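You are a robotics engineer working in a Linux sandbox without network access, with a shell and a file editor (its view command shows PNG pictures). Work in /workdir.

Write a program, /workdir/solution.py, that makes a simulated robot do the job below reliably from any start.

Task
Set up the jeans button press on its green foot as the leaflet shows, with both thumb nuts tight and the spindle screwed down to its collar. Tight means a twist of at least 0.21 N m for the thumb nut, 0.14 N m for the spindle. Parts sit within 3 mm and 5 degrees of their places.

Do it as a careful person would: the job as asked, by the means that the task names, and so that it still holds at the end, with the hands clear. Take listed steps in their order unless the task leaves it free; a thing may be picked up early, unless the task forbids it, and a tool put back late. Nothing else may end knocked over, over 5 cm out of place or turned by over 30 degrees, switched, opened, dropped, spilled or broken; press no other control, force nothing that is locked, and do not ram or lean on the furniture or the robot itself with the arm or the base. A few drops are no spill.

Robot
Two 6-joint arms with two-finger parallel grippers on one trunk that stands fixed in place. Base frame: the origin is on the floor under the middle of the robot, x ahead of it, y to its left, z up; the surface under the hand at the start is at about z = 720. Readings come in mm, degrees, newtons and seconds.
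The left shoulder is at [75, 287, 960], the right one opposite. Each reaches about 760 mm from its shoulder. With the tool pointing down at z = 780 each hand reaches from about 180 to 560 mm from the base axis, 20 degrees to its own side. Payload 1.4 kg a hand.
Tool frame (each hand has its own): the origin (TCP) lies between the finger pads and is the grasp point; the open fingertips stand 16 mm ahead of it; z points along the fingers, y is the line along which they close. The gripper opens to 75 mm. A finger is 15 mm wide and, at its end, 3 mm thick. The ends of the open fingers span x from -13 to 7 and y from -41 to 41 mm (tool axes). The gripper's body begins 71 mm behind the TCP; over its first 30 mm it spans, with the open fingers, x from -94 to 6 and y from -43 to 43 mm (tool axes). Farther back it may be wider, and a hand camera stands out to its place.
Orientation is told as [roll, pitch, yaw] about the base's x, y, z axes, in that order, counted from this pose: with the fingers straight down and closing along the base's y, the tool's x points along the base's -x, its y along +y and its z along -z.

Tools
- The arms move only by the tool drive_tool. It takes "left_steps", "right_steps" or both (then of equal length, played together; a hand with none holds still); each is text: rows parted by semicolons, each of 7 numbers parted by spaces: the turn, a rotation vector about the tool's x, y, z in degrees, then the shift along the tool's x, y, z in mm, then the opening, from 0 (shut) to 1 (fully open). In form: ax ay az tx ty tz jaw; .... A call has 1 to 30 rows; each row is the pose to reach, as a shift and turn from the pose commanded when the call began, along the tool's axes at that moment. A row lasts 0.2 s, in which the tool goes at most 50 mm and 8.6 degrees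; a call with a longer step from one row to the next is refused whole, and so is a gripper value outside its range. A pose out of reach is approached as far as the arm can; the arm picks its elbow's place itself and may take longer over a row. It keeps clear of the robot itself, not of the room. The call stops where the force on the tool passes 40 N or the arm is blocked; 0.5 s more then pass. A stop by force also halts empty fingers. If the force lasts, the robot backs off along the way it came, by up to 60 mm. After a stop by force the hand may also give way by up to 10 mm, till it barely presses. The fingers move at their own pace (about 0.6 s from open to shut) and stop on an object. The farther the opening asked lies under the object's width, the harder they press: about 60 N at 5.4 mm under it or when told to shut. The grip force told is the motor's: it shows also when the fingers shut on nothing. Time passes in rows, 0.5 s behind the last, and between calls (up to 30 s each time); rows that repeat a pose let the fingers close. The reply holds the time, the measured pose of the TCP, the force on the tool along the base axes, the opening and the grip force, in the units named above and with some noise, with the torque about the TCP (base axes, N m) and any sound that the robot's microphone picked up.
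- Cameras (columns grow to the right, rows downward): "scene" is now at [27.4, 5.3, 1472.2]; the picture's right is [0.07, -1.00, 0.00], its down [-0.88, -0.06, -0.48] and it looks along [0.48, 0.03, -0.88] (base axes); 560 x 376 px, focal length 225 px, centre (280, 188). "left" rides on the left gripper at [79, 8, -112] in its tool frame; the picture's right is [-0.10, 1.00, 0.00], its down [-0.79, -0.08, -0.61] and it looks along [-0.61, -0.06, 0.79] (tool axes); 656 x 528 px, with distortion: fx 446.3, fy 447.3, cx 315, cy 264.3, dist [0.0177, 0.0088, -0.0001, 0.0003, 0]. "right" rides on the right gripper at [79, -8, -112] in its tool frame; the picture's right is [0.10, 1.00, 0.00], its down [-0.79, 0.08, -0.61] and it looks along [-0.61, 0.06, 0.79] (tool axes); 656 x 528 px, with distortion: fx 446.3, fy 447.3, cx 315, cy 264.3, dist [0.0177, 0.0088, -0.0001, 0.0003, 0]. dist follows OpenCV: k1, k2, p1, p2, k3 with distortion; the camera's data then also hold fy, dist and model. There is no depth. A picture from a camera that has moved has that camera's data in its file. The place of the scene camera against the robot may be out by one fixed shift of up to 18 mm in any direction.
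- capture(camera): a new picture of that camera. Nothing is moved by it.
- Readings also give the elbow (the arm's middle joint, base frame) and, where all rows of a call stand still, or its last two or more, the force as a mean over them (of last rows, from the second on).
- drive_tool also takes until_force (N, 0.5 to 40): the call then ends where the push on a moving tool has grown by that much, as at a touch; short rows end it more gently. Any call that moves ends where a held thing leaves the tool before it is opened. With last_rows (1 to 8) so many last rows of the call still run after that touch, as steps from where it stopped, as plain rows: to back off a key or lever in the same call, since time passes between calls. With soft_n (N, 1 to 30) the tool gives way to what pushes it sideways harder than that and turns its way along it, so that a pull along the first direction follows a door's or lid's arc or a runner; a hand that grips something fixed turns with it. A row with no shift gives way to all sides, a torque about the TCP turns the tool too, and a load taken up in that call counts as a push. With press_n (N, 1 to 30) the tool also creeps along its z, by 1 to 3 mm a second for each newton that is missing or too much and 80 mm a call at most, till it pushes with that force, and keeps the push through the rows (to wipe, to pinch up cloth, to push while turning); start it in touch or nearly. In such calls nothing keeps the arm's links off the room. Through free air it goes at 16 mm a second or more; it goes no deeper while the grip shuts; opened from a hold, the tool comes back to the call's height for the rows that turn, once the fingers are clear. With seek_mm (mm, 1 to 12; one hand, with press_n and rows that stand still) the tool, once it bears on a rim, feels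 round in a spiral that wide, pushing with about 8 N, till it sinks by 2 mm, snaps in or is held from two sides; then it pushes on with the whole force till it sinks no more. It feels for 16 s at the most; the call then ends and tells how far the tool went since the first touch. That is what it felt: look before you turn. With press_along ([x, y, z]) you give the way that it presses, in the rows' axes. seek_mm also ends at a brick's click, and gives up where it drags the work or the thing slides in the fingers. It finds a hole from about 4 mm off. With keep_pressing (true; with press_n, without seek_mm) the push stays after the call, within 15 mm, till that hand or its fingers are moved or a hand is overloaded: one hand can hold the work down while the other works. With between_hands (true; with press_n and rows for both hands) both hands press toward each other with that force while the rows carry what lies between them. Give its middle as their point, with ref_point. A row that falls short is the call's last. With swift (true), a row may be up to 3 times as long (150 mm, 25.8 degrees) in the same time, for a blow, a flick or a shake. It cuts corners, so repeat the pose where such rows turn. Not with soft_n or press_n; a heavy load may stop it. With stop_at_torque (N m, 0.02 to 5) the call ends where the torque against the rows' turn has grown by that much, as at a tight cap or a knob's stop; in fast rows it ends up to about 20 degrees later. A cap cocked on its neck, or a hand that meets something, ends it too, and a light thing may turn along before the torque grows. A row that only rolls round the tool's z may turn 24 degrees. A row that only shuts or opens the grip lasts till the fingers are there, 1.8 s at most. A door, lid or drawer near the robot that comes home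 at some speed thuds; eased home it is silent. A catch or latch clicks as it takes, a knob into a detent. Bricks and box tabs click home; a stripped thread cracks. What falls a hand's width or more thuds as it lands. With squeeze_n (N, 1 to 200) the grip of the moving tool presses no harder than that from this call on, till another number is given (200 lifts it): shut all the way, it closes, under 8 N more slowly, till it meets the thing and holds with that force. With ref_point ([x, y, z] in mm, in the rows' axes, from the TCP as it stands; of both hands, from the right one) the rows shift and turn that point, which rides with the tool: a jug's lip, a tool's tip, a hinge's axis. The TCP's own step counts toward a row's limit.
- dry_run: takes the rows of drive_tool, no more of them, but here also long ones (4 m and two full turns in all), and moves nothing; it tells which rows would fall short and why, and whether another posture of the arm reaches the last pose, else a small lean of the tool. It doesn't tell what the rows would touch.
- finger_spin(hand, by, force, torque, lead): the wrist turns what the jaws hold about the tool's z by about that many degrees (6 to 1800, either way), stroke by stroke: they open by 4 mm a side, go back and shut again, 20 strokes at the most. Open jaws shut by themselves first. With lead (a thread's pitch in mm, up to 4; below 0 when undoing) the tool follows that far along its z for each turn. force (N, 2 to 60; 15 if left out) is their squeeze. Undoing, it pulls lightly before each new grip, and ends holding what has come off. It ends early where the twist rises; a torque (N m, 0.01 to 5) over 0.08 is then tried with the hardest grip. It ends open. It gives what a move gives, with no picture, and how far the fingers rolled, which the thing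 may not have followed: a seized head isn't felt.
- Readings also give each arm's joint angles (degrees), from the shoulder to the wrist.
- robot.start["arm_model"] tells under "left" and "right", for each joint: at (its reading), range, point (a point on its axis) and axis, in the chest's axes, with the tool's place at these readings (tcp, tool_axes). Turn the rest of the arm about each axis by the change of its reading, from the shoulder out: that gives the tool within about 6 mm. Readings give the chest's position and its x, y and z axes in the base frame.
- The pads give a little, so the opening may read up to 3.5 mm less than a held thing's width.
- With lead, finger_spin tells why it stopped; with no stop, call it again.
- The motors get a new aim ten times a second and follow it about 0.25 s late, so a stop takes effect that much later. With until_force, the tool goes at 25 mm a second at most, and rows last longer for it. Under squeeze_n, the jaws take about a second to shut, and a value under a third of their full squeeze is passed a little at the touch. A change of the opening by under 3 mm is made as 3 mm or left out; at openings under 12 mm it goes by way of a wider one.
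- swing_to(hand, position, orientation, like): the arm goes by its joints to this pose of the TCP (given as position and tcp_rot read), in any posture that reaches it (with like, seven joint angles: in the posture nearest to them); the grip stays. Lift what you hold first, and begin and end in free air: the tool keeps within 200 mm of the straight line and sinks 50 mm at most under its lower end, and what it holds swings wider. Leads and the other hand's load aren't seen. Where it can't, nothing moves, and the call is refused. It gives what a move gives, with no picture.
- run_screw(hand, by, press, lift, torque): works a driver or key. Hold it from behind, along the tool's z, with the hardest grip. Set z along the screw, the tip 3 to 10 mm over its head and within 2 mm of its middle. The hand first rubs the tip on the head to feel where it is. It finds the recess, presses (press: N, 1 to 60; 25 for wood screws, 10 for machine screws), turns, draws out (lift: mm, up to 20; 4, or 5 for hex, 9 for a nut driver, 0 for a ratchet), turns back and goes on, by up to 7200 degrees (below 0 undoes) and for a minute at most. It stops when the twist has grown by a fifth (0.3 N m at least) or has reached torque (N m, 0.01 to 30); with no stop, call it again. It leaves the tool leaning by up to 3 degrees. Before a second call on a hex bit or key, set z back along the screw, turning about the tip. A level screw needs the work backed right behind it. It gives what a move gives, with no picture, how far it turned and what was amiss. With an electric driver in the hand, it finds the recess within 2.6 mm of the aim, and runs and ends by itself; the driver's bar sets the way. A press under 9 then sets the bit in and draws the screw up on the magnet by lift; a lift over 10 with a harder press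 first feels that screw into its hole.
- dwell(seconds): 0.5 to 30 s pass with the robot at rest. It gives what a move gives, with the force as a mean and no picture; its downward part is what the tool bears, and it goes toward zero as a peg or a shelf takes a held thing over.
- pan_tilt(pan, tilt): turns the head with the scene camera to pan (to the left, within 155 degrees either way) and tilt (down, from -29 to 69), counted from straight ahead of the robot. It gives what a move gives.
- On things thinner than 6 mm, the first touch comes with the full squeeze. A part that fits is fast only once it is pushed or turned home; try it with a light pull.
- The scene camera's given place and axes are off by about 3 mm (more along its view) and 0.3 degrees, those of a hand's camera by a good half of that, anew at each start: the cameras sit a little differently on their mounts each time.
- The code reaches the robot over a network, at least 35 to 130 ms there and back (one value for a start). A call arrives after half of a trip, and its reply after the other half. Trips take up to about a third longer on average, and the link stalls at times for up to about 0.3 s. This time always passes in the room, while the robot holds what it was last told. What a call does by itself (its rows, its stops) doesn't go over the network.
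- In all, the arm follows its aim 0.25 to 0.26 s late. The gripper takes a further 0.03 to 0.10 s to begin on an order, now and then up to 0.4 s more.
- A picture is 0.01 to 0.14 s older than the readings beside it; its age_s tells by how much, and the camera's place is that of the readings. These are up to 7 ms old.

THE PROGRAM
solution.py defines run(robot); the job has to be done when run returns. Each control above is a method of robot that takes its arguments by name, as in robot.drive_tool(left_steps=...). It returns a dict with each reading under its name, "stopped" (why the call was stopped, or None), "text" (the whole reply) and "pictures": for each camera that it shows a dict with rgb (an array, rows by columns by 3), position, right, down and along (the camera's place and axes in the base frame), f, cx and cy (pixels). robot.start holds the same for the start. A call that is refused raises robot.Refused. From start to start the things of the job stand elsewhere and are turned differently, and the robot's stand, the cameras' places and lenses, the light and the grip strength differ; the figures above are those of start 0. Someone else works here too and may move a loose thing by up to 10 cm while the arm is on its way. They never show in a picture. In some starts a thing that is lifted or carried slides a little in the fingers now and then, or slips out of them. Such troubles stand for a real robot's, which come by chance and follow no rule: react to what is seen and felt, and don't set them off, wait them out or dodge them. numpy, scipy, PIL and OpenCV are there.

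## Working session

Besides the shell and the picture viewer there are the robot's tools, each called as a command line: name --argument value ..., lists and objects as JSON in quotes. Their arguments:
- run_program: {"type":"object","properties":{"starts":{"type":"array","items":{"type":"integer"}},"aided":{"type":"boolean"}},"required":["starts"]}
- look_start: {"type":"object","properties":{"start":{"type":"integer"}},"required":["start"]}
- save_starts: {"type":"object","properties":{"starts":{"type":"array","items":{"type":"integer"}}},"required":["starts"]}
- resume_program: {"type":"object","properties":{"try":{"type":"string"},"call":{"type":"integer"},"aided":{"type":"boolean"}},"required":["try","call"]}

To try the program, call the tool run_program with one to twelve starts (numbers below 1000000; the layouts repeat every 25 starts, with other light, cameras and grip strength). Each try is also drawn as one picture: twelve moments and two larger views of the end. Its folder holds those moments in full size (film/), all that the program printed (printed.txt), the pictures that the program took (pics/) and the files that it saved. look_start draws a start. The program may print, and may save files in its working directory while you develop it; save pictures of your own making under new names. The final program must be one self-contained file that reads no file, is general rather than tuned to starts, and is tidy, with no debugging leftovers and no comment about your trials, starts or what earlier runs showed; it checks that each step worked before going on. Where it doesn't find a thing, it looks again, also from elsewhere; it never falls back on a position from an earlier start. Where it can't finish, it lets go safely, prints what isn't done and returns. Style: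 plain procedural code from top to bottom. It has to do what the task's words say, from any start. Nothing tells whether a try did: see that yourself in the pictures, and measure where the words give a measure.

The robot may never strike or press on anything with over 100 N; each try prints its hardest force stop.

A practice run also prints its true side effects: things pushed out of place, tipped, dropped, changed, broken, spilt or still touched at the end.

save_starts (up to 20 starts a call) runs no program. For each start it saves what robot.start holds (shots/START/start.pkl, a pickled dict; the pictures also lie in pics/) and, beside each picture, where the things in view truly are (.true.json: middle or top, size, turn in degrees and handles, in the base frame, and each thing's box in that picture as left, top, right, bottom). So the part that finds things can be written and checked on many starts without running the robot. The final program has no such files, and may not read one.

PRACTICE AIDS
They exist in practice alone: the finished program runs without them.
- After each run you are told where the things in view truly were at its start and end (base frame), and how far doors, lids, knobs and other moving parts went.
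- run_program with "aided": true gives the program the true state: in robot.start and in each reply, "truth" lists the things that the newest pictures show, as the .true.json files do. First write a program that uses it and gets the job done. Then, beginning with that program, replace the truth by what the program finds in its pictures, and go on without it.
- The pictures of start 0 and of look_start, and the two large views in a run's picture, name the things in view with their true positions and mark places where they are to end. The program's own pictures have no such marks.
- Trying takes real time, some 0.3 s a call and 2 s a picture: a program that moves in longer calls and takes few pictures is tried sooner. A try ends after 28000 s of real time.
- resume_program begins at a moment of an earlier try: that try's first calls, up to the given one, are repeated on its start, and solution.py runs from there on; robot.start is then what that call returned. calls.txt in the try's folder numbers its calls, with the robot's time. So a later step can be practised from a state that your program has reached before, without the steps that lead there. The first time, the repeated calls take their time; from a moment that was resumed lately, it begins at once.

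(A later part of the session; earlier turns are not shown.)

```bash
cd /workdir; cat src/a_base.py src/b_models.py
```

```text
"""Sets up the jeans button press in the leaflet's order.

The head camera finds the parts. Each hand camera is calibrated on the fixed foot and then
measures the parts on the table, in the fingers and on the press by fitting their edges.
Lengths are in mm, angles in degrees, poses are 4 x 4 matrices.
"""
from functools import partial
from itertools import product

import cv2
import numpy as np
from scipy.optimize import least_squares
from scipy.spatial import KDTree
from scipy.spatial.transform import Rotation

TABLE = 720.0
SIDE = {'left': 1, 'right': -1}
STATE = {}


class Trouble(Exception):
    """A step has not worked."""


# ---------------------------------------------------------------- poses

def turn(vector):
    return Rotation.from_rotvec(vector, degrees=True).as_matrix()


def about(axis, angle):
    c, s = np.cos(np.radians(angle)), np.sin(np.radians(angle))
    i, j = (axis + 1) % 3, (axis + 2) % 3
    R = np.eye(3)
    R[i, i], R[i, j], R[j, i], R[j, j] = c, -s, s, c
    return R


def pose(R, p):
    T = np.eye(4)
    T[:3, :3], T[:3, 3] = R, p
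    return T


def flat(x=0.0, y=0.0, z=0.0, yaw=0.0):
    return pose(about(2, yaw), [x, y, z])


def inv(T):
    return pose(T[:3, :3].T, -T[:3, :3].T @ T[:3, 3])


def apply(T, points):
    return np.asarray(points, float) @ T[:3, :3].T + T[:3, 3]


def twist(x):
    return pose(turn(x[3:]), x[:3])


def untwist(T):
    return np.r_[T[:3, 3], Rotation.from_matrix(T[:3, :3]).as_rotvec(degrees=True)]


def yaw_of(T):
    return np.degrees(np.arctan2(-T[0, 1], T[1, 1]))


def lean_of(T):
    return np.degrees(np.arccos(np.clip(T[2, 2], -1, 1)))


def wrap(angle, period=360):
    return (angle + period / 2) % period - period / 2


def apart(A, B):
    return np.hypot(*(A[:2, 3] - B[:2, 3]))


# ---------------------------------------------------------------- the arms

DOWN = np.diag([-1.0, 1.0, -1.0])
WRIST_TO_TCP = np.array([44.0, 0.0, 166.3])
UPPER_ARM = 264.0
FOREARM = np.array([245.0, 0.0, 60.0])
WRIST_LINK = 74.0
JOINT_LOW = np.array([-140, -60, 24, -80, -80, -112])
JOINT_HIGH = np.array([140, 110, 168, 80, 80, 112])
HAND_BALLS = np.array([(-21, 0, -10, 53), (-41, 0, -73, 78), (89, 0, -122, 21)], float)   # middle and radius


def other(hand):
    return 'right' if hand == 'left' else 'left'


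def arm_base(hand):
    return np.array([60.0, 300.0 * SIDE[hand], 960.0])


def heading(hand, point):
    way = point[:2] - arm_base(hand)[:2]
    return np.degrees(np.arctan2(way[1], way[0]))


def aim(yaw, tilt):
    """The tool's axes with the fingers pointing down and leaning by tilt toward yaw."""
    return about(2, yaw) @ about(1, -tilt) @ DOWN


def chain(hand, q):
    """The tool's pose, and each joint's axis and a point on it."""
    R1 = about(2, q[0])
    shoulder = arm_base(hand) + R1 @ [20, 0, 0]
    elbow = shoulder + R1 @ about(1, q[1]) @ [0, 0, UPPER_ARM]
    knuckle = elbow + R1 @ about(1, q[1] + q[2] - 90) @ FOREARM
    R4 = R1 @ about(1, q[1] + q[2] + q[3] - 180)
    wrist = knuckle - R4[:, 2] * WRIST_LINK
    R5 = R4 @ about(0, q[4])
    R = R5 @ about(2, q[5]) @ DOWN
    axes = np.array([R1[:, 2], R1[:, 1], R1[:, 1], R1[:, 1], R4[:, 0], R5[:, 2]])
    points = np.array([arm_base(hand), shoulder, elbow, knuckle, wrist, wrist])
    return pose(R, wrist + R @ WRIST_TO_TCP), axes, points


def joints(hand, T):
    """The joint angles for a tool pose, elbow up. Out of reach, the elbow is straight."""
    wrist = T[:3, 3] - T[:3, :3] @ WRIST_TO_TCP - arm_base(hand)
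    q0 = np.degrees(np.arctan2(wrist[1], wrist[0]))
    M = about(2, -q0) @ T[:3, :3] @ DOWN
    pitch = np.arctan2(M[0, 2], M[2, 2])
    out = np.hypot(wrist[0], wrist[1]) + WRIST_LINK * np.sin(pitch) - 20
    up = wrist[2] + WRIST_LINK * np.cos(pitch)
    length = np.linalg.norm(FOREARM)
    bend = np.arccos(np.clip((out ** 2 + up ** 2 - UPPER_ARM ** 2 - length ** 2) / (2 * UPPER_ARM * length), -1, 1))
    q1 = np.arctan2(out, up) - np.arctan2(length * np.sin(bend), UPPER_ARM + length * np.cos(bend))
    q2 = bend + np.arctan2(FOREARM[2], FOREARM[0])
    roll = np.arcsin(np.clip(-M[1, 2], -1, 1))
    return np.r_[q0, np.degrees([q1, q2, pitch + np.pi - q1 - q2, roll, np.arctan2(M[1, 0], M[1, 1])])]


def off_body(hand, T):
    """How far the hand stays from the robot's platform, mast and shoulder at this true tool pose."""
    read = chain(hand, joints(hand, T) - STATE['errors'][OFFSETS[hand]])[0]
    x, y, z = apply(read, HAND_BALLS[:, :3]).T
    platform = np.linalg.norm(np.maximum([x - 155, np.abs(y) - 420, z - 856], 0), axis=0)
    shoulder = np.linalg.norm(np.maximum([np.hypot(x - 63, np.abs(y) - 300) - 47, z - 1018], 0), axis=0)
    return (np.min([platform, shoulder, np.hypot(x, y) - 70], axis=0) - HAND_BALLS[:, 3]).min()


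def room(hand, T):
    """What the arm has to spare at this true tool pose: degrees in its tightest joint, or mm of reach or to the body."""
    q = joints(hand, T) - STATE['errors'][OFFSETS[hand]]
    if joints(hand, T)[2] < 15:
        return -20.0
    reach = 129 * (np.cos(np.radians(JOINT_LOW[2] - 14)) - np.cos(np.radians(q[2] - 14)))
    return min((q - JOINT_LOW).min(), (JOINT_HIGH - q).min(), reach, off_body(hand, T) - 6)

# ---------------------------------------------------------------- shapes of the parts

def prism(x, half_x, half_y, radius, z0, z1, colour, kind='solid', lobes=0.0):
    """An upright prism with rounded corners. Its kind is 'solid', 'hole', 'cover' (edges unused)
    or 'under' (in the shadow, with edges unused, while the part is upright)."""
    core = np.array([half_x - radius, half_y - radius], float)
    count = int(np.clip(round(radius * 1.1), 2, 18))
    bow = (np.arange(count) + 0.5) / count * np.pi / 2
    bow = np.c_[np.cos(bow), np.sin(bow)]
    rim, out = [], []
    for quarter in range(4):
        a, b = core if quarter % 2 == 0 else core[::-1]
        n = int(round(b / 1.6))
        side = np.c_[np.full(n, a + radius), ((np.arange(n) + 0.5) / max(n, 1) * 2 - 1) * b]
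        R = about(2, 90 * quarter)[:2, :2]
        rim.append(np.r_[side, [a, b] + radius * bow] @ R.T)
        out.append(np.r_[np.tile([1.0, 0.0], (n, 1)), bow] @ R.T)
    rim, out = np.vstack(rim), np.vstack(out)
    if lobes:
        rim = rim - out * lobes * (1 - np.cos(6 * np.arctan2(rim[:, 1:], rim[:, :1]))) / 2
        out = (np.roll(rim, -1, 0) - np.roll(rim, 1, 0))[:, ::-1] * [1, -1]
        out /= np.linalg.norm(out, axis=1, keepdims=True)
    return dict(at=np.array([x, 0.0]), core=core, radius=radius, z=(z0, z1), colour=colour, kind=kind,
                rim=rim + [x, 0], out=out, lobes=lobes)


def rod(x, radius, z0, z1, colour, kind='solid', lobes=0.0):
    return prism(x, radius, radius, radius, z0, z1, colour, kind, lobes)


def moved(model, x, z, yaw=0):
    """The model shifted, with its lobes turned by yaw."""
    R = about(2, yaw)[:2, :2]
    model = [dict(p, rim=p['rim'] @ R.T, out=p['out'] @ R.T) if p['lobes'] else p for p in model]
    return [dict(p, at=p['at'] + [x, 0], rim=p['rim'] + [x, 0], z=(p['z'][0] + z, p['z'][1] + z)) for p in model]


POST_X, FOOT_TOP, POST_TOP, STUD_TOP = 52.0, 22.0, 92.0, 120.0
DIE_X, SPINDLE_X, BLOCK_TOP, COLLAR_Z, REST_TOP = -45.0, 40.0, 36.0, 49.0, 22.0
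MODELS = {
    'foot': [prism(0, 79.8, 39.85, 8.1, 0.6, 21.7, 'green'), prism(0, 103.6, 15.6, 2, 0.6, 6.3, 'green'),
             rod(0, 9.4, 0, 21.7, 'black', 'hole')]
            + [rod(s * POST_X, 6.95, 21.7, 91.2, 'steel') for s in (-1, 1)]
            + [rod(s * POST_X, 3.9, 91.2, 119.6, 'steel') for s in (-1, 1)],
    'die': [rod(0, 13.8, 0.3, 13.4, 'black'), rod(0, 7.9, -13, 0, 'black')],
    'sleeve': [rod(0, 12.8, 0.3, 35.8, 'red'), rod(0, 7.5, 0, 35.8, 'black', 'hole')],
    'plate': [prism(0, 67.85, 15.85, 5.9, 0.3, 13.8, 'steel'), rod(0, 9, -12, 0, 'black', 'under')]
             + [rod(s * POST_X, 8.5, 0, 14, 'steel', 'hole') for s in (-1, 1)],
    'bridge': [prism(0, 67.9, 15.9, 6.3, 0.3, 18, 'green'), rod(0, 13.8, 18, 25.6, 'brass'),
               rod(0, 6.3, 0, 25.6, 'black', 'hole')] + [rod(s * POST_X, 4.6, 0, 18, 'black', 'hole') for s in (-1, 1)],
    'nut': [rod(0, 13.55, 5.5, 15.6, 'brass'), rod(0, 10, 0, 5.5, 'brass', 'under'), rod(0, 4.15, 0, 15.9, 'black', 'hole')],
    'spindle': [rod(0, 5.9, -45, 0, 'steel'), rod(0, 10.85, 0, 5, 'steel'), rod(0, 6.9, 5, 22.5, 'steel'),
                rod(0, 24.35, 22.5, 37.6, 'black', lobes=4.1)],
    'block': [prism(0, 84.8, 24.8, 3.9, 0.5, 35.7, 'wood')],
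    'rest': [prism(0, 59.8, 24.8, 1, 0.3, 5.2, 'wood')] + [prism(s * 30, 5.8, 22.6, 1, 5.2, 21.8, 'wood') for s in (-1, 1)],
}
MODELS['spindle'] = moved(MODELS['spindle'], 0, 0, 30)
POST = moved(MODELS['foot'][4::2], -POST_X, 0)
# The parts that wait in a holder, and their places in it.
HOLDERS = {'die': ('block', flat(DIE_X, 0, BLOCK_TOP)), 'spindle': ('block', flat(SPINDLE_X, 0, COLLAR_Z)),
           'plate': ('rest', flat(z=REST_TOP))}

# Top and side colours, in a picture where the table is 170.
PAINT = {'green': ((58, 104, 76), (40, 76, 54)), 'red': ((140, 42, 42), (112, 26, 26)),
         'brass': ((185, 138, 50), (135, 98, 36)), 'wood': ((165, 122, 78), (122, 86, 52)),
         'steel': ((108, 108, 110), (100, 100, 100)), 'black': ((56, 56, 58), (36, 36, 38))}



def upper(name):
    """A part's model without the pin or shank that sticks in a hole."""
    return [p for p in MODELS[name] if p['z'][1] > 0 or p['kind'] == 'under']


def holder(name):
    """What a part is looked for as, and its place in that."""
    return HOLDERS[name] if name in HOLDERS and name not in STATE['taken'] else (name, flat())


def model_of(name, but=None):
    """A thing's model, with the parts that it still holds."""
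    held = [(part, holder(part)[1]) for part in HOLDERS if part not in (name, but) and holder(part)[0] == name]
    return MODELS[name] + [p for part, inside in held for p in moved(upper(part), inside[0, 3], inside[2, 3])]


def lowest(name, place):
    return min(apply(place, np.c_[p['rim'], np.full(len(p['rim']), z)])[:, 2].min() for p in MODELS[name] for z in p['z'])


def middle_of(name, place):
    widest = max(MODELS[name], key=lambda p: p['radius'] + p['core'][0])
    return apply(place, [0, 0, np.mean(widest['z'])])


def resting_on(name, R, point):
    """The pose of a part with these axes that rests on the point's level, with its middle over the point."""
    T = pose(R, 0)
    return flat(*(point - middle_of(name, T))[:2], point[2] - lowest(name, T)) @ T
```

```bash
cd /workdir; cat src/c_vision.py src/d_survey.py
```

```text
# ---------------------------------------------------------------- pictures

FINGER_FRONT = np.array([(7, 0, -70), (7, 0, 12), (4, 0, 16), (4, 3, 16), (7, 3.5, 12), (7, 4.7, 2),
                         (7, 8, -15), (7, 11, -22), (7, 18, -36), (7, 36, -70)], float)
FINGER_PAD = np.array([(7, 0, -70), (7, 0, 12), (4, 0, 16), (-4, 0, 16), (-7, 0, 13.5), (-22.5, 0, -5),
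                       (-76, 0, -70)], float)
FACES = np.r_[[(np.cos(a), np.sin(a), 0) for a in np.arange(24) * np.pi / 12], [(0, 0, 1), (0, 0, -1)]]
FAR_RIM, NEAR_RIM, BOTTOM_RIM, OUTLINE, HOLE_RIM = range(5)
EDGE_WEIGHT = np.array([1, 0.6, 0.7, 1, 0.8])


def ramp(x, zero, one):
    return np.clip((x - zero) / (one - zero), 0, 1)


def camera_pose(picture):
    U, _, V = np.linalg.svd(np.array([picture['right'], picture['down'], picture['along']]).T)
    return pose(U @ V, picture['position'])


def prepare(picture):
    """A view: the picture balanced on the table's white, its colour maps and its lens."""
    rgb = cv2.GaussianBlur(picture['rgb'].astype(np.float32), (0, 0), 0.7)
    pixels = rgb[::4, ::4].reshape(-1, 3)
    top = pixels.max(1)
    pale = (pixels.min(1) > 0.7 * top) & (top > 70) & (top < 250)
    white = np.median(pixels[pale], 0) if pale.sum() > 200 else np.full(3, 170.0)
    rgb = rgb * (170 / white).astype(np.float32)
    r, g, b = cv2.split(cv2.GaussianBlur(rgb, (0, 0), 0.6))
    level = np.maximum(np.maximum(r, g), b) + 10
    warm = ramp((r - b) / level, 0.18, 0.35) * ramp(g / (r + 1), 0.42, 0.55)
    tint = dict(green=ramp((g - np.maximum(r, 0.85 * b)) / level, 0.07, 0.25), brass=warm, wood=warm,
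                red=ramp((r - 1.6 * np.maximum(g, b)) / level, 0.1, 0.35), dark=ramp(level, 200, 20),
                black=ramp(level, 110, 70) * ramp(np.abs(r - g) + np.abs(g - b), 30, 15))
    tint['steel'] = 1 - np.clip(tint['green'] + tint['red'] + warm, 0, 1)
    return dict(rgb=rgb, tint=tint, hidden=np.zeros(r.shape, np.uint8), camera=camera_pose(picture),
                f=np.array([picture['f'], picture.get('fy', picture['f'])]),
                centre=np.array([picture['cx'], picture['cy']]), dist=np.array(picture.get('dist', np.zeros(5)), float))


def project(view, points):
    """Pixels of points given in the camera's frame."""
    x = points[:, :2] / np.maximum(points[:, 2:], 5)
    r2 = np.minimum((x * x).sum(1, keepdims=True), 2)
    k1, k2, p1, p2, k3 = view['dist']
    x = x * (1 + r2 * (k1 + r2 * (k2 + r2 * k3))) + 2 * x[:, :1] * x[:, 1:] * [p1, p2] + (r2 + 2 * x * x) * [p2, p1]
    return x * view['f'] + view['centre']


def onto_level(view, pixel, z):
    """Where the ray through a pixel meets the height z."""
    x = np.asarray(pixel, float)
    guess = (x - view['centre']) / view['f']
    for _ in range(3):
        guess = guess + (x - project(view, np.array([[*guess * 100, 100]]))[0]) / view['f']
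    ray, eye = view['camera'][:3, :3] @ [*guess, 1], view['camera'][:3, 3]
    return eye + ray * (z - eye[2]) / min(ray[2], -0.05)


def fill(image, pixels, value=1):
    cv2.fillPoly(image, [np.round(np.clip(pixels, -5000, 5000) * 16).astype(np.int32)], value, shift=4)


def finger_mask(view, mount, gap):
    """The part of a hand camera's picture that the gripper covers."""
    mask = np.zeros_like(view['hidden'])
    for side in (-1, 1):
        for face in (FINGER_FRONT, FINGER_PAD):
            fill(mask, project(view, apply(inv(mount), (face + [0, gap / 2, 0]) * [1, side, 1])))
    a, b = project(view, apply(inv(mount), [(-35, -60, -48), (-35, 60, -48)]))
    way = (b - a) / np.linalg.norm(b - a) * 1000
    fill(mask, np.array([a - way, b + way, b + way + [0, 2000], a - way + [0, 2000]]))
    return mask


def outlines(view, model, T):
    """For each prism, the farthest first: itself, and the pixels of its nearer end and of its outline."""
    eye = inv(T)[2, 3]
    for p in sorted(model, key=lambda p: (min(eye - p['z'][0], p['z'][1] - eye, 0), p['kind'] == 'hole')):
        far, near = (project(view, apply(T, np.c_[p['rim'], np.full(len(p['rim']), z)]))
                     for z in p['z'][::1 if eye > np.mean(p['z']) else -1])
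        both = near if p['kind'] == 'hole' else np.r_[far, near]
        yield p, near, cv2.convexHull(both.astype(np.float32))[:, 0]


def silhouette(view, model, place):
    mask = np.zeros_like(view['hidden'])
    for _, _, outline in outlines(view, model, inv(view['camera']) @ place):
        fill(mask, outline)
    return mask


def grown(mask, pixels):
    return cv2.dilate(mask, cv2.getStructuringElement(cv2.MORPH_ELLIPSE, (2 * pixels + 1, 2 * pixels + 1)))


def features(rgb):
    """Colour and darkness, all zero on the bare table."""
    r, g, b = cv2.split(rgb)
    total = r + g + b + 45
    return cv2.merge([3 * (r - g) / total, 2 * (g - b) / total, 0.7 * np.clip(1 - total / 555, 0, 1)])


def search(view, model, place, span, yaws=(0,), shrink=2):
    """Slides a painted model over the picture. Returns the best likeness (1 is perfect) and that place."""
    best = (0.0, place)
    if 'features' not in view:
        seen = (view['hidden'] == 0).astype(np.float32)
        view['features'] = np.dstack([features(view['rgb']) * seen[..., None], seen])
    height, width = view['hidden'].shape
    for yaw in yaws:
        turned = flat(*place[:3, 3], yaw) @ pose(place[:3, :3], 0)
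        T = inv(view['camera']) @ turned
        shapes = list(outlines(view, model, T))
        pixels = np.vstack([outline for _, _, outline in shapes])
        band = 3 * shrink
        low = np.maximum(np.floor(pixels.min(0)) - band, -span).astype(int)
        size = (np.minimum(pixels.max(0) + band, [width + span, height + span]) - low).astype(int) // shrink + 1
        if T[2, 3] < 40 or size.min() < 4:
            continue
        canvas = np.full((3 * size[1], 3 * size[0], 4), (170, 170, 170, 0), np.float32)
        for p, end, outline in shapes:
            for face, colour in zip((outline, end), PAINT[p['colour']][::-1 if abs(place[2, 2]) > 0.7 else 1]):
                fill(canvas, (face - low + 0.5) * 3 / shrink - 0.5, (*colour, 1))
        canvas = cv2.GaussianBlur(cv2.resize(canvas, tuple(size), interpolation=cv2.INTER_AREA), (0, 0), 1.0 / shrink)
        wanted = features(canvas[..., :3].copy())
        near = grown((canvas[..., 3] > 0.3).astype(np.uint8), 3).astype(np.float32)
        steps = span // shrink
        corner = np.float32([[1, 0, steps * shrink - low[0]], [0, 1, steps * shrink - low[1]]])
        patch = cv2.warpAffine(view['features'], corner, tuple((size + 2 * steps) * shrink))
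        patch = cv2.resize(patch, tuple(size + 2 * steps), interpolation=cv2.INTER_AREA)
        there, energy = patch[..., :3].copy(), (wanted ** 2).sum(2)
        likeness = 2 * cv2.matchTemplate(there, wanted, cv2.TM_CCORR) / (
            cv2.matchTemplate((there ** 2).sum(2), near, cv2.TM_CCORR)
            + cv2.matchTemplate(0.15 + 0.85 * patch[..., 3], energy, cv2.TM_CCORR) + 1e-3)
        row, column = np.unravel_index(likeness.argmax(), likeness.shape)
        if likeness[row, column] > best[0]:
            middle = apply(turned, [0, 0, np.mean(model[0]['z'])])
            pixel = project(view, apply(inv(view['camera']), [middle]))[0] + (np.array([column, row]) - steps) * shrink
            best = (float(likeness[row, column]), flat(*(onto_level(view, pixel, middle[2]) - middle)) @ turned)
    return best


def edges(model, eye, upright):
    """Points on the edges that show from eye, with their tangents, outward ways, prisms and roles."""
    found = []

    def add(points, tangent, outward, index, role):
        n = len(points)
        found.append(np.c_[points, np.broadcast_to(tangent, (n, 3)), np.broadcast_to(outward, (n, 3)),
                           np.full(n, index), np.broadcast_to(role, n)])

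    for index, p in enumerate(model):
        z0, z1 = p['z']
        if p['kind'] == 'cover' or (p['kind'] == 'under' and upright):
            continue
        out = np.c_[p['out'], np.zeros(len(p['out']))]
        along = np.cross([0, 0, 1], out)
        for z, way in ((z1, 1), (z0, -1)):
            rim = np.c_[p['rim'], np.full(len(out), z)]
            facing, end_shows = ((eye - rim) * out).sum(1) > 0, (eye[2] - z) * way > 0
            if end_shows and p['kind'] == 'hole':
                add(rim, along, -out, index, HOLE_RIM)
            elif end_shows:
                add(rim, along, out, index, np.where(facing, NEAR_RIM, FAR_RIM))
            elif p['kind'] != 'hole':
                add(rim[facing], along[facing], out[facing] + [0, 0, way], index, BOTTOM_RIM)
        middle = p['at'] - eye[:2]
        if p['kind'] == 'hole' or p['lobes'] or np.linalg.norm(np.maximum(np.abs(middle) - p['core'], 0)) < p['radius'] + 1:
            continue
        corners = middle + p['core'] * [(1, 1), (-1, 1), (-1, -1), (1, -1)]
        ahead = np.arctan2(middle[1], middle[0])
        bearing = wrap(np.arctan2(corners[:, 1], corners[:, 0]) - ahead, 2 * np.pi)
        half = np.arcsin(np.minimum(p['radius'] / np.hypot(*corners.T), 1))
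        count = max(2, int((z1 - z0) / 2))
        heights = z0 + (z1 - z0) * (np.arange(count) + 0.5) / count
        for side in (-1, 1):
            k = np.argmax(side * bearing + half)
            angle = ahead + bearing[k] + side * (half[k] + np.pi / 2)
            way = np.array([np.cos(angle), np.sin(angle), 0])
            line = np.c_[np.tile(eye[:2] + corners[k] + p['radius'] * way[:2], (count, 1)), heights]
            add(line, [0, 0, 1], way, index, OUTLINE)
    found = np.vstack(found)
    start, way = found[:, :3] @ FACES.T, (eye - found[:, :3]) @ FACES.T
    way[np.abs(way) < 1e-9] = 1e-9
    shows = np.ones(len(found), bool)
    for index, p in enumerate(model):
        if p['kind'] != 'hole':
            sides = FACES[:24, :2] @ p['at'] + np.abs(FACES[:24, :2]) @ p['core'] + p['radius']
            t = (np.r_[sides, p['z'][1] - 0.2, -p['z'][0] - 0.2] - start) / way
            misses = np.where(way < 0, t, 0).max(1).clip(0) >= np.where(way > 0, t, 1).min(1)
            shows &= misses | (found[:, 9] == index)
    found = found[shows]
    return found[:, :3], found[:, 3:6], found[:, 6:9], found[:, 9].astype(int), found[:, 10].astype(int)


def edge_field(view):
    """The picture's edges at half size, each as the cosine and sine of twice its direction."""
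    dx, dy = (cv2.Sobel(view['rgb'], cv2.CV_32F, *order, scale=0.125) for order in ((1, 0), (0, 1)))
    energy = (dx * dx + dy * dy).sum(2) + 1e-3
    strength = ramp(np.sqrt(energy) / (view['rgb'].mean(2) + 30), 0.02, 0.08) * (view['hidden'] == 0) / energy
    field = np.dstack([(dy * dy - dx * dx).sum(2), -2 * (dx * dy).sum(2)]) * strength[..., None]
    return cv2.GaussianBlur(field.astype(np.float32), (0, 0), 1.5)[::2, ::2]


def search_edges(view, field, model, place, span, level=True):
    """Slides the model's edges over the picture's, at its level or else across the view. Returns the best
    likeness and that place."""
    T = inv(view['camera']) @ place
    points, tangents = edges(model, inv(T)[:3, 3], lean_of(place) < 45)[:2]
    pixels = project(view, apply(T, points))
    angles = 2 * np.arctan2(*(project(view, apply(T, points + tangents)) - pixels).T[::-1])
    spots = np.round(np.clip(pixels, -200, 900) / 2).astype(int)
    low, size, steps = spots.min(0), np.ptp(spots, axis=0) + 1, span // 2
    wanted = np.zeros((*size[::-1], 2), np.float32)
    np.add.at(wanted, tuple((spots - low).T[::-1]), np.c_[np.cos(angles), np.sin(angles)])
    patch = cv2.warpAffine(field, np.float32([[1, 0, steps - low[0]], [0, 1, steps - low[1]]]), tuple(size + 2 * steps))
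    _, likeness, _, shift = cv2.minMaxLoc(cv2.matchTemplate(patch, wanted, cv2.TM_CCORR))
    middle, shift = points.mean(0), 2 * (np.array(shift) - steps)
    if level:
        way = onto_level(view, project(view, apply(T, [middle]))[0] + shift, apply(place, middle)[2]) - apply(place, middle)
    else:
        way = view['camera'][:3, :2] @ (shift / view['f']) * apply(T, middle)[2]
    return likeness / len(points), flat(*way) @ place


def sample(image, pixels):
    return cv2.remap(image, pixels.astype(np.float32), None, cv2.INTER_LINEAR, borderMode=cv2.BORDER_REPLICATE)


def match_edges(view, model, T, reach, hidden):
    """Looks across each edge of the model for the picture's edge, up to reach pixels away."""
    points, tangents, outward, index, role = edges(model, inv(T)[:3, 3], lean_of(view['camera'] @ T) < 45)
    pixels = project(view, apply(T, points))
    shows = ((pixels > 4) & (pixels < np.array(hidden.shape[::-1]) - 5)).all(1)
    shows[shows] = hidden[tuple(np.round(pixels[shows, ::-1]).astype(int).T)] == 0
    if shows.sum() < 8:
        return None
    points, tangents, outward, index, role, pixels = (a[shows] for a in (points, tangents, outward, index, role, pixels))
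    along = project(view, apply(T, points + 0.2 * tangents)) - pixels
    along /= np.linalg.norm(along, axis=1, keepdims=True) + 1e-9
    normal = np.c_[-along[:, 1], along[:, 0]]
    normal[((project(view, apply(T, points + 0.2 * outward)) - pixels) * normal).sum(1) < 0] *= -1
    steps = np.arange(-2 * reach - 6, 2 * reach + 7) * 0.5
    grid = pixels[:, None] + steps[None, :, None] * normal[:, None]
    profile = sum(sample(view['rgb'], grid + k * along[:, None]) for k in (-1.2, 0, 1.2)) / 3
    slope = np.linalg.norm(profile[:, 7:-5] - profile[:, 5:-7], axis=2)
    contrast = slope / ((profile[:, 7:-5] + profile[:, 5:-7]).mean(2) / 2 + 30)
    likely = np.ones_like(slope)
    for i in np.unique(index):
        p, mine = model[i], index == i
        dark_hole = p['kind'] == 'hole' and p['colour'] == 'black'
        tint = sample(view['tint']['dark' if dark_hole else p['colour']], grid[mine])
        inside, outside = tint[:, 1:-11], tint[:, 11:-1]
        if dark_hole:
            likely[mine] = np.clip(0.15 + 4 * (outside - inside), 0.1, 1)
        elif p['colour'] == 'steel':
            likely[mine] = np.clip(0.6 + inside - outside, 0.1, 1)
        else:
            likely[mine] = np.where(role[mine, None] == NEAR_RIM, 0.7 * np.minimum(inside, outside),
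                                    np.clip(1.75 * inside - 1.5 * outside, 0, 1))
    peak = np.zeros_like(slope, bool)
    peak[:, 1:-1] = (slope[:, 1:-1] >= slope[:, :-2]) & (slope[:, 1:-1] > slope[:, 2:])
    steps = steps[6:-6]
    score = peak * likely * contrast / (contrast + 0.12) * np.exp(-0.5 * (steps / (0.8 * reach)) ** 2)
    score *= sample(hidden, grid[:, 6:-6]) == 0
    rows, best = np.arange(len(score)), score.argmax(1).clip(1, len(steps) - 2)
    before, at, after = (slope[rows, best + k] for k in (-1, 0, 1))
    shift = steps[best] + 0.25 * np.clip((before - after) / np.minimum(before - 2 * at + after, -1e-6), -1, 1)
    weight = np.where(score[rows, best] > 0.08, np.minimum(score[rows, best] / 0.5, 1), 0) * EDGE_WEIGHT[role]
    return dict(points=points, normal=normal, pixels=pixels + shift[:, None] * normal, weight=weight, index=index)


def edge_errors(view, T, match):
    """How far each matched edge lies from the model's, and how that changes with the model's pose."""
    points = apply(T, match['points'])
    scaled = match['normal'] * view['f']
    z = points[:, 2:]
    slope = np.c_[scaled / z, -(scaled * points[:, :2]).sum(1, keepdims=True) / z ** 2] @ T[:3, :3]
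    errors = ((match['pixels'] - project(view, points)) * match['normal']).sum(1)
    return errors, np.c_[slope, np.radians(np.cross(match['points'], slope))]


def fit(view, model, expected, sigma, start=None, reaches=(10, 6, 4, 3, 2), hidden=None):
    """The place at which the model's edges lie on the picture's. Sigma tells how sure the expected place is,
    along and about the base's axes."""
    hidden = view['hidden'] if hidden is None else hidden
    level = np.kron(np.eye(2), expected[:3, :3]) / np.array(sigma, float)[:, None]
    prior = level.T @ level
    T0 = inv(view['camera']) @ expected
    T = T0 if start is None else inv(view['camera']) @ start
    for reach in reaches:
        match = match_edges(view, model, T, reach, hidden)
        if match is None:
            return dict(place=expected, good=0, share=0.0)
        for scale in (0.6, 0.35, 0.25):
            errors, J = edge_errors(view, T, match)
            weight = match['weight'] / (1 + (errors / max(scale * reach, 0.5)) ** 2) ** 2 / max(1, 0.1 * reach ** 2)
            info = J.T @ (J * weight[:, None])
            T = T @ twist(np.linalg.solve(info + prior, J.T @ (weight * errors) - prior @ untwist(inv(T0) @ T)))
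    good = (np.abs(edge_errors(view, T, match)[0]) < 1) & (match['weight'] > 0)
    view.setdefault('drawn', []).append((T, dict(points=match['points'].astype(np.float16)), good))  #D
    return dict(place=view['camera'] @ T, info=info, good=int(good.sum()), share=good.mean())


# ---------------------------------------------------------------- finding things with the head camera

def blobs(view):
    """The coloured patches within the arms' range: their colour, middle and area in square mm."""
    tint = view['tint']
    red = tint['red'] > 0.3
    for colour, mask in (('green', tint['green'] > 0.4), ('red', red), ('black', tint['black'] > 0.3),
                         ('warm', (tint['wood'] > 0.3) & (grown(red.astype(np.uint8), 2) == 0))):
        closed = cv2.morphologyEx(np.uint8(mask & (view['hidden'] == 0)), cv2.MORPH_CLOSE, np.ones((3, 3), np.uint8))
        _, _, stats, middles = cv2.connectedComponentsWithStats(closed)
        for area, pixel in zip(stats[1:, 4], middles[1:]):
            middle = onto_level(view, pixel, TABLE + 15)
            scale = np.linalg.norm(middle - view['camera'][:3, 3]) / view['f'][0]
            reach = min(np.hypot(*(middle - arm_base(hand))[:2]) for hand in SIDE)
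            if middle[0] > 150 and abs(middle[1]) < 560 and reach < 820 and distance('tall', middle) > 0:
                yield colour, middle, area * scale ** 2


# What a patch may be: name, colour, least and most area, turn after which it looks the same.
SIGHTS = [('foot', 'green', 6000, 26000, 180), ('bridge', 'green', 1200, 9000, 180), ('sleeve', 'red', 150, 2600, 0),
          ('nut', 'warm', 150, 2200, 0), ('block', 'warm', 3500, 18000, 360), ('rest', 'warm', 250, 9000, 180)]


def sightings(view, shrink=1):
    """What a view shows of the kit, the best likeness first: (likeness, name, place)."""
    seen = []
    for colour, middle, area in blobs(view):
        for name, wanted, least, most, period in SIGHTS:
            if colour != wanted or not least < area < most:
                continue
            likeness, place = search(view, model_of(name), flat(*middle[:2], TABLE), (12 if period else 3) * shrink,
                                     range(0, max(period, 1), 15), shrink)
            if period and likeness > 0.5:
                likeness, place = search(view, model_of(name), place, 2 * shrink, range(-9, 10, 3), shrink)
            seen.append((likeness, name, place))
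    kept = []
    for sight in sorted(seen, key=lambda s: -s[0]):
        if sight[0] > 0.55 and all(apart(sight[2], other[2]) > 24 for other in kept):
            kept.append(sight)
    return kept


CELL = 5.0
MAP_CORNER, MAP_SIZE = np.array([0.0, -900.0]), (200, 360)


def cells(points):
    return np.clip(np.round((points[..., :2] - MAP_CORNER) / CELL).astype(int), 0, np.array(MAP_SIZE) - 1)


def ground_map(view, mask):
    """A mask of the picture, without its narrow parts, as a map of the table's plane."""
    ground = np.c_[np.indices(MAP_SIZE).reshape(2, -1).T * CELL + MAP_CORNER, np.full(np.prod(MAP_SIZE), TABLE)]
    wide = cv2.morphologyEx(mask.astype(np.uint8), cv2.MORPH_OPEN, np.ones((9, 9), np.uint8))
    return sample(wide, project(view, apply(inv(view['camera']), ground)).reshape(*MAP_SIZE, 2))


def cut_off(free, place, length):
    """The patches of a map, from some length on, that can't be reached from a place over free cells."""
    labels = cv2.connectedComponents(free, connectivity=4)[1]
    _, labels, stats, _ = cv2.connectedComponentsWithStats(np.uint8(labels != labels[tuple(cells(place[:2, 3]))]))
    return (stats[:, 2:4].max(1) * CELL > length)[labels] & (labels > 0)


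def map_surroundings(view, kit):
    """Maps the distances to what is no part of the kit: to any thing, to tall things, and to the end of the bare table."""
    grey, foot = view['rgb'].mean(2), kit[0][1]
    own = np.max([grown(silhouette(view, model, place), 5) for model, place in kit], axis=0) > 0
    plain = (np.ptp(view['rgb'], axis=2) < 22) & (cv2.morphologyEx(grey, cv2.MORPH_BLACKHAT, np.ones((5, 5), np.uint8)) < 7)
    even = cv2.morphologyEx(grey, cv2.MORPH_GRADIENT, np.ones((3, 3), np.uint8)) < 12
    free = ground_map(view, own | plain & (grey > 105))
    near = [place[:2, 3] for _, place in kit] + [(x, y) for x in (0, 300) for y in (-400, 400)]
    cv2.fillConvexPoly(free, cv2.convexHull(cells(np.array(near))[:, ::-1].astype(np.int32)), 1)
    masks = dict(thing=cut_off(free, foot, 0), tall=cut_off(free, foot, 300),
                 edge=cut_off(ground_map(view, own | plain & even & (grey > 145)), foot, 100))
    STATE['distance'] = {kind: cv2.distanceTransform((~mask).astype(np.uint8), cv2.DIST_L2, 5) * CELL for kind, mask in masks.items()}


def distance(kind, points):
    return STATE['distance'][kind][tuple(cells(points).T)]
```

```bash
cd /workdir; cat src/e_calib.py src/f_motion.py
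```

```text
# ---------------------------------------------------------------- where the hands truly are

# The unknown errors: for each arm six joint offsets and the camera's seat, then the foot's x, y, yaw and z.
OFFSETS = {'left': slice(0, 6), 'right': slice(12, 18)}
SEATS = {'left': slice(6, 12), 'right': slice(18, 24)}
ERROR_SIZES = np.r_[np.tile([0.8, 0.8, 1.2, 2.2, 1.3, 2.7, 1.7, 1.7, 2.2, 0.22, 0.22, 0.22], 2), 14, 14, 3, 2]
GIVE = np.array([0, 0.04, 0, 0.55, 0.2, 0.1])   # degrees for each N m, not shown in the readings


def sag(hand, q):
    """How far the joints give under the arm's weight and its load."""
    T, axes, points = chain(hand, q)
    centres = np.array([(points[1] + points[2]) / 2, (points[2] + points[3]) / 2, points[3], points[4],
                        points[4] + 70 * T[:3, 2], apply(T, [79, 0, -112]), T[:3, 3]])
    masses = np.array([1.3, 1.0, 0.45, 0.4, 0.65, 0.08, STATE['load'][hand]])
    levers = np.cross(axes[:, None], centres[None] - points[:, None])[..., 2]
    return -9.81e-3 * GIVE * ((levers * (np.arange(6)[:, None] <= [1, 2, 3, 4, 5, 5, 5])) @ masses)


def read_pose(hand):
    reply = STATE['reply']
    R = Rotation.from_euler('xyz', reply[hand + '_tcp_rot'], degrees=True).as_matrix()
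    return pose(R @ DOWN, reply[hand + '_position'])


def true_joints(hand, read):
    q = joints(hand, read)
    return q + STATE['errors'][OFFSETS[hand]] + sag(hand, q)


def read_joints(hand, T):
    q = joints(hand, T) - STATE['errors'][OFFSETS[hand]]
    return q - sag(hand, q)


def tool(hand):
    return chain(hand, true_joints(hand, read_pose(hand)))[0]


def mount(hand):
    return STATE['mount'][hand] @ twist(STATE['errors'][SEATS[hand]])


def foot_place():
    x, y, yaw, z = STATE['errors'][24:]
    return STATE['foot'] @ flat(x, y, z, yaw)


def swings(axes, points, T):
    """How T moves, in its own frame, for each degree about each of the axes."""
    return np.r_[T[:3, :3].T @ np.radians(np.cross(axes, T[:3, 3] - points)).T, T[:3, :3].T @ axes.T]


def solve_errors():
    """Finds the errors with which all pictures of the foot agree best."""
    for step in range(4):
        normal = np.diag(1 / ERROR_SIZES ** 2)
        pull = -normal @ STATE['errors']
        foot = foot_place()
        for hand, q, seen, info in STATE['foot views']:
            T, axes, points = chain(hand, q + STATE['errors'][OFFSETS[hand]])
            camera = T @ mount(hand)
            by_joints = swings(axes, points, foot)
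            J = np.zeros((6, 28))
            J[:, OFFSETS[hand]] = by_joints
            J[:, SEATS[hand]] = np.c_[np.r_[foot[:3, :3].T @ camera[:3, :3], np.zeros((3, 3))],
                                      swings(camera[:3, :3].T, camera[:3, 3], foot)]
            J[[0, 1, 5, 2], [24, 25, 26, 27]] = -1
            miss = untwist(inv(foot) @ camera @ seen)
            noise = 0.08 ** 2 * by_joints @ by_joints.T + np.diag([0.2, 0.2, 0.2, 0.05, 0.05, 0.05]) ** 2
            weight = np.linalg.inv(np.linalg.inv(info + 1e-4 * np.eye(6)) + noise)
            if step > 1:
                weight /= 1 + miss @ weight @ miss / 30
            normal += J.T @ weight @ J
            pull -= J.T @ weight @ miss
        STATE['errors'] = STATE['errors'] + np.linalg.solve(normal, pull)


def look(hand):
    """A view from the hand's camera, placed where the camera truly is."""
    STATE['reply'] = STATE['robot'].dwell(seconds=0.5)
    view = prepare(STATE['robot'].capture(camera=hand)['pictures'][hand])
    view['joints'] = true_joints(hand, view['camera'] @ inv(STATE['mount'][hand]))
    view['tool'] = chain(hand, view['joints'])[0]
    view['camera'] = view['tool'] @ mount(hand)
    view['hand'], view['hidden'] = hand, grown(finger_mask(view, mount(hand), gap_of(hand)), 6)
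    keep(hand, view)  #D
    return view



# ---------------------------------------------------------------- moving

FULL_GAP = 75.0
FRICTION = np.array([0.17, 0.8, 0.55, 0.45, 0.5, 0.42])   # degrees by which a moving joint trails its command
STIFFNESS = np.array([1.4, 1.4, 1.4, 0.2, 0.2, 0.2])       # N m for each degree


def gap_of(hand):
    return STATE['reply'][hand + '_finger_gap']


def line(A, B, step=30.0):
    """Poses on the straight way from A to B."""
    way = untwist(inv(A) @ B)
    count = int(max(1, np.ceil(np.linalg.norm(way[:3]) / step - 0.01), np.ceil(np.linalg.norm(way[3:]) / 6.5)))
    return [A @ twist(way * (i + 1) / count) for i in range(count)]


def lag(hand):
    return joints(hand, STATE['command'][hand]) - joints(hand, read_pose(hand))


def drive(hand, commands, gap=None, **options):
    """Sends poses as the motors read them. Returns why the robot stopped early, or None."""
    STATE['gap'][hand] = STATE['gap'][hand] if gap is None else float(np.clip(gap, 0, FULL_GAP))
    poses = []
    for command in commands:
        last = poses[-1] if poses else STATE['command'][hand]
        way = untwist(inv(last) @ command)
        poses += line(last, command) if np.linalg.norm(way[:3]) > 48 or np.linalg.norm(way[3:]) > 8.3 else [command]
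    while poses:
        start, rows = STATE['command'][hand], []
        while poses and len(rows) < 30 and not (rows and np.linalg.norm(rows[-1][3:]) > 165):
            rows.append(untwist(inv(start) @ poses.pop(0)))
        text = '; '.join(' '.join('%.4f' % v for v in (*row[3:], *row[:3], STATE['gap'][hand] / FULL_GAP)) for row in rows)
        reply = STATE['reply'] = STATE['robot'].drive_tool(**{hand + '_steps': text}, **options)
        STATE['command'][hand] = start @ twist(rows[-1])
        trace(hand, options)  #D
        if reply['stopped'] or 'short by' in reply['text']:
            STATE['command'][hand], STATE['strain'][hand] = read_pose(hand), np.zeros(6)
            STATE['adrift'] = set(SIDE)
            say('  STOP', reply['stopped'], extra(reply)[:170])  #D
            return reply['stopped'] or 'a pose was out of reach'
    return None


def strain(hand, q, force):
    """How far the commands have to lead the joints for the tool to push with this force."""
    T, axes, points = chain(hand, q)
    return np.cross(axes, T[:3, 3] - points) @ force / 1000 / STIFFNESS


def follow(hand, path, gap=None, force=(0, 0, 0), learn=0.0):
    """Leads the tool through true poses, with each joint's command ahead by its friction and by the force."""
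    last, command = joints(hand, read_pose(hand)), joints(hand, STATE['command'][hand]) - STATE['strain'][hand]
    way, commands = np.zeros(6), []
    for T, push in zip(path, np.broadcast_to(force, (len(path), 3))):
        q = read_joints(hand, T)
        if q[2] < min(JOINT_LOW[2] - 3, last[2] - 1):
            return 'a pose is out of reach'
        moves = np.abs(q - last) > 0.04
        way[moves], last[moves] = np.sign(q - last)[moves], q[moves]
        lead = STATE['bias'][hand] + strain(hand, q, [0, 0, 9.81 * STATE['load'][hand]]) + FRICTION * way
        command = np.where(way != 0, last + lead, command)
        pushing = strain(hand, q, push)
        commands.append(chain(hand, command + pushing)[0])
    STATE['strain'][hand] = pushing
    stopped = drive(hand, commands, gap)
    if not stopped:
        STATE['bias'][hand] += learn * np.abs(way) * np.clip(last - joints(hand, read_pose(hand)), -3, 3)
    return stopped


def glide(hand, path, gap=None, learn=0.3):
    """A move through free air. What is missed at its end corrects the next commands."""
    stopped = follow(hand, path, gap, learn=learn)
    if stopped:
        raise Trouble('the %s hand was stopped: %s' % (hand, stopped))


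def move(hand, goal, gap=None, step=30.0):
    glide(hand, line(tool(hand), goal, step), gap)


def pose_error(T, goal, point):
    """How far a point that rides with the tool lies from its goal, and with less weight how far the tool is turned."""
    return np.r_[apply(goal, point) - apply(T, point), untwist(goal @ inv(T))[3:] * [0.15, 0.15, 0.7]]


def miss(hand, goal, point):
    return np.linalg.norm(np.delete(pose_error(tool(hand), goal, point), 2))


def sparing(hand, goal, point):
    """A pose that puts the point where goal does, but leaves alone the joints with play where they are nearly right."""
    now, q = true_joints(hand, read_pose(hand)), joints(hand, goal)
    free = np.ones(6, bool)
    for joint, near in ((0, 0.3), (4, 0.15), (5, 0.3)):
        if abs(q[joint] - now[joint]) < near:
            q[joint], free[joint] = now[joint], False
            T, axes, points = chain(hand, q)
            rates = np.c_[np.radians(np.cross(axes, apply(T, point) - points)), axes * [0.15, 0.15, 0.7]]
            q[free] += np.linalg.lstsq(rates[free].T, pose_error(T, goal, point), rcond=1e-3)[0]
    return chain(hand, q)[0]


def come_down(hand, goal, point=(0, 0, 0), tolerance=0.8, tries=4):
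    """Comes down to goal from just above, again until it hits: only so does friction repeat itself."""
    for attempt in range(tries):
        end = sparing(hand, goal, point)
        above = raised(hand, end, end[2, 3] + 10)
        glide(hand, line(tool(hand), above, 10) + line(above, end, 2.5), learn=0.7 if attempt == 0 else 0.5)
        if miss(hand, goal, point) < tolerance and abs(tool(hand)[2, 3] - goal[2, 3]) < 2.2:
            break
    say('    down', attempt, apply(tool(hand), point) - apply(goal, point), round(np.linalg.norm(untwist(inv(goal) @ tool(hand))[3:]), 2))  #D


def resync(hand):
    """After a stop the commanded pose is unknown, so it is set anew. Only in free air."""
    if hand in STATE['adrift']:
        T = read_pose(hand)
        angles = Rotation.from_matrix(T[:3, :3] @ DOWN).as_euler('xyz', degrees=True)
        try:
            STATE['reply'] = STATE['robot'].swing_to(hand=hand, position=T[:3, 3].tolist(), orientation=angles.tolist())
        except STATE['robot'].Refused:
            say('  swing refused')  #D
            return
        STATE['command'][hand], STATE['bias'][hand], STATE['strain'][hand] = T, np.zeros(6), np.zeros(6)
        STATE['adrift'].discard(hand)


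def raised(hand, T, z):
    """The pose at height z or above, shifted and tilted as far as the joints and the robot's body demand."""
    T = flat(z=max(0, z - T[2, 3])) @ T
    inward = apply(flat(yaw=heading(hand, T[:3, 3])), [-8, 0, 0])
    for _ in range(15):
        if joints(hand, T)[2] < JOINT_LOW[2] + 6:
            T = flat(*inward) @ T
        elif off_body(hand, T) < 20:
            T = flat(x=6) @ T
    q, offsets = joints(hand, T), STATE['errors'][OFFSETS[hand]]
    q[3:5] = np.clip(q, JOINT_LOW + offsets - 1, JOINT_HIGH + offsets + 1)[3:5]
    return chain(hand, q)[0]


def clear_height():
    """With the TCP this high, an empty hand passes over everything."""
    return TABLE + (245 if 'spindle' in fitted_names() else 170)


def travel(hand, goal, gap=None, higher=0.0):
    """Goes up, over by the joints and down to the goal."""
    z = clear_height() + higher
    here = tool(hand)
    up, over = raised(hand, here, z), raised(hand, goal, z)
    path = line(here, up) if up[2, 3] > here[2, 3] + 3 else []
    if hand in STATE['adrift']:
        if path:
            follow(hand, path)
        resync(hand)
        up = raised(hand, tool(hand), z)
        path = line(tool(hand), up)
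    a, b = joints(hand, up), joints(hand, over)
    count = int(np.ceil(max(np.abs(b - a).max() / 5, np.linalg.norm(up[:3, 3] - over[:3, 3]) / 35, 1)))
    for share in np.arange(1, count + 1) / count:
        path.append(raised(hand, chain(hand, a + (b - a) * share)[0], z - 5))
    if over[2, 3] > goal[2, 3] + 1:
        path += line(over, goal)
    glide(hand, path, gap)


def rest_pose(hand):
    return pose(aim(0, 25), [300, 340 * SIDE[hand], 1090])


def parked(hand):
    return np.linalg.norm(tool(hand)[:3, 3] - rest_pose(hand)[:3, 3]) < 40


def park(hand):
    """Takes the hand out of the head camera's view and the other hand's way."""
    if not parked(hand):
        travel(hand, rest_pose(hand), higher=40)
        STATE['adrift'].add(hand)


def set_fingers(hand, gap, squeeze=None):
    options = {} if squeeze is None else dict(squeeze_n=squeeze)
    drive(hand, [STATE['command'][hand]] * 2, gap, **options)
```

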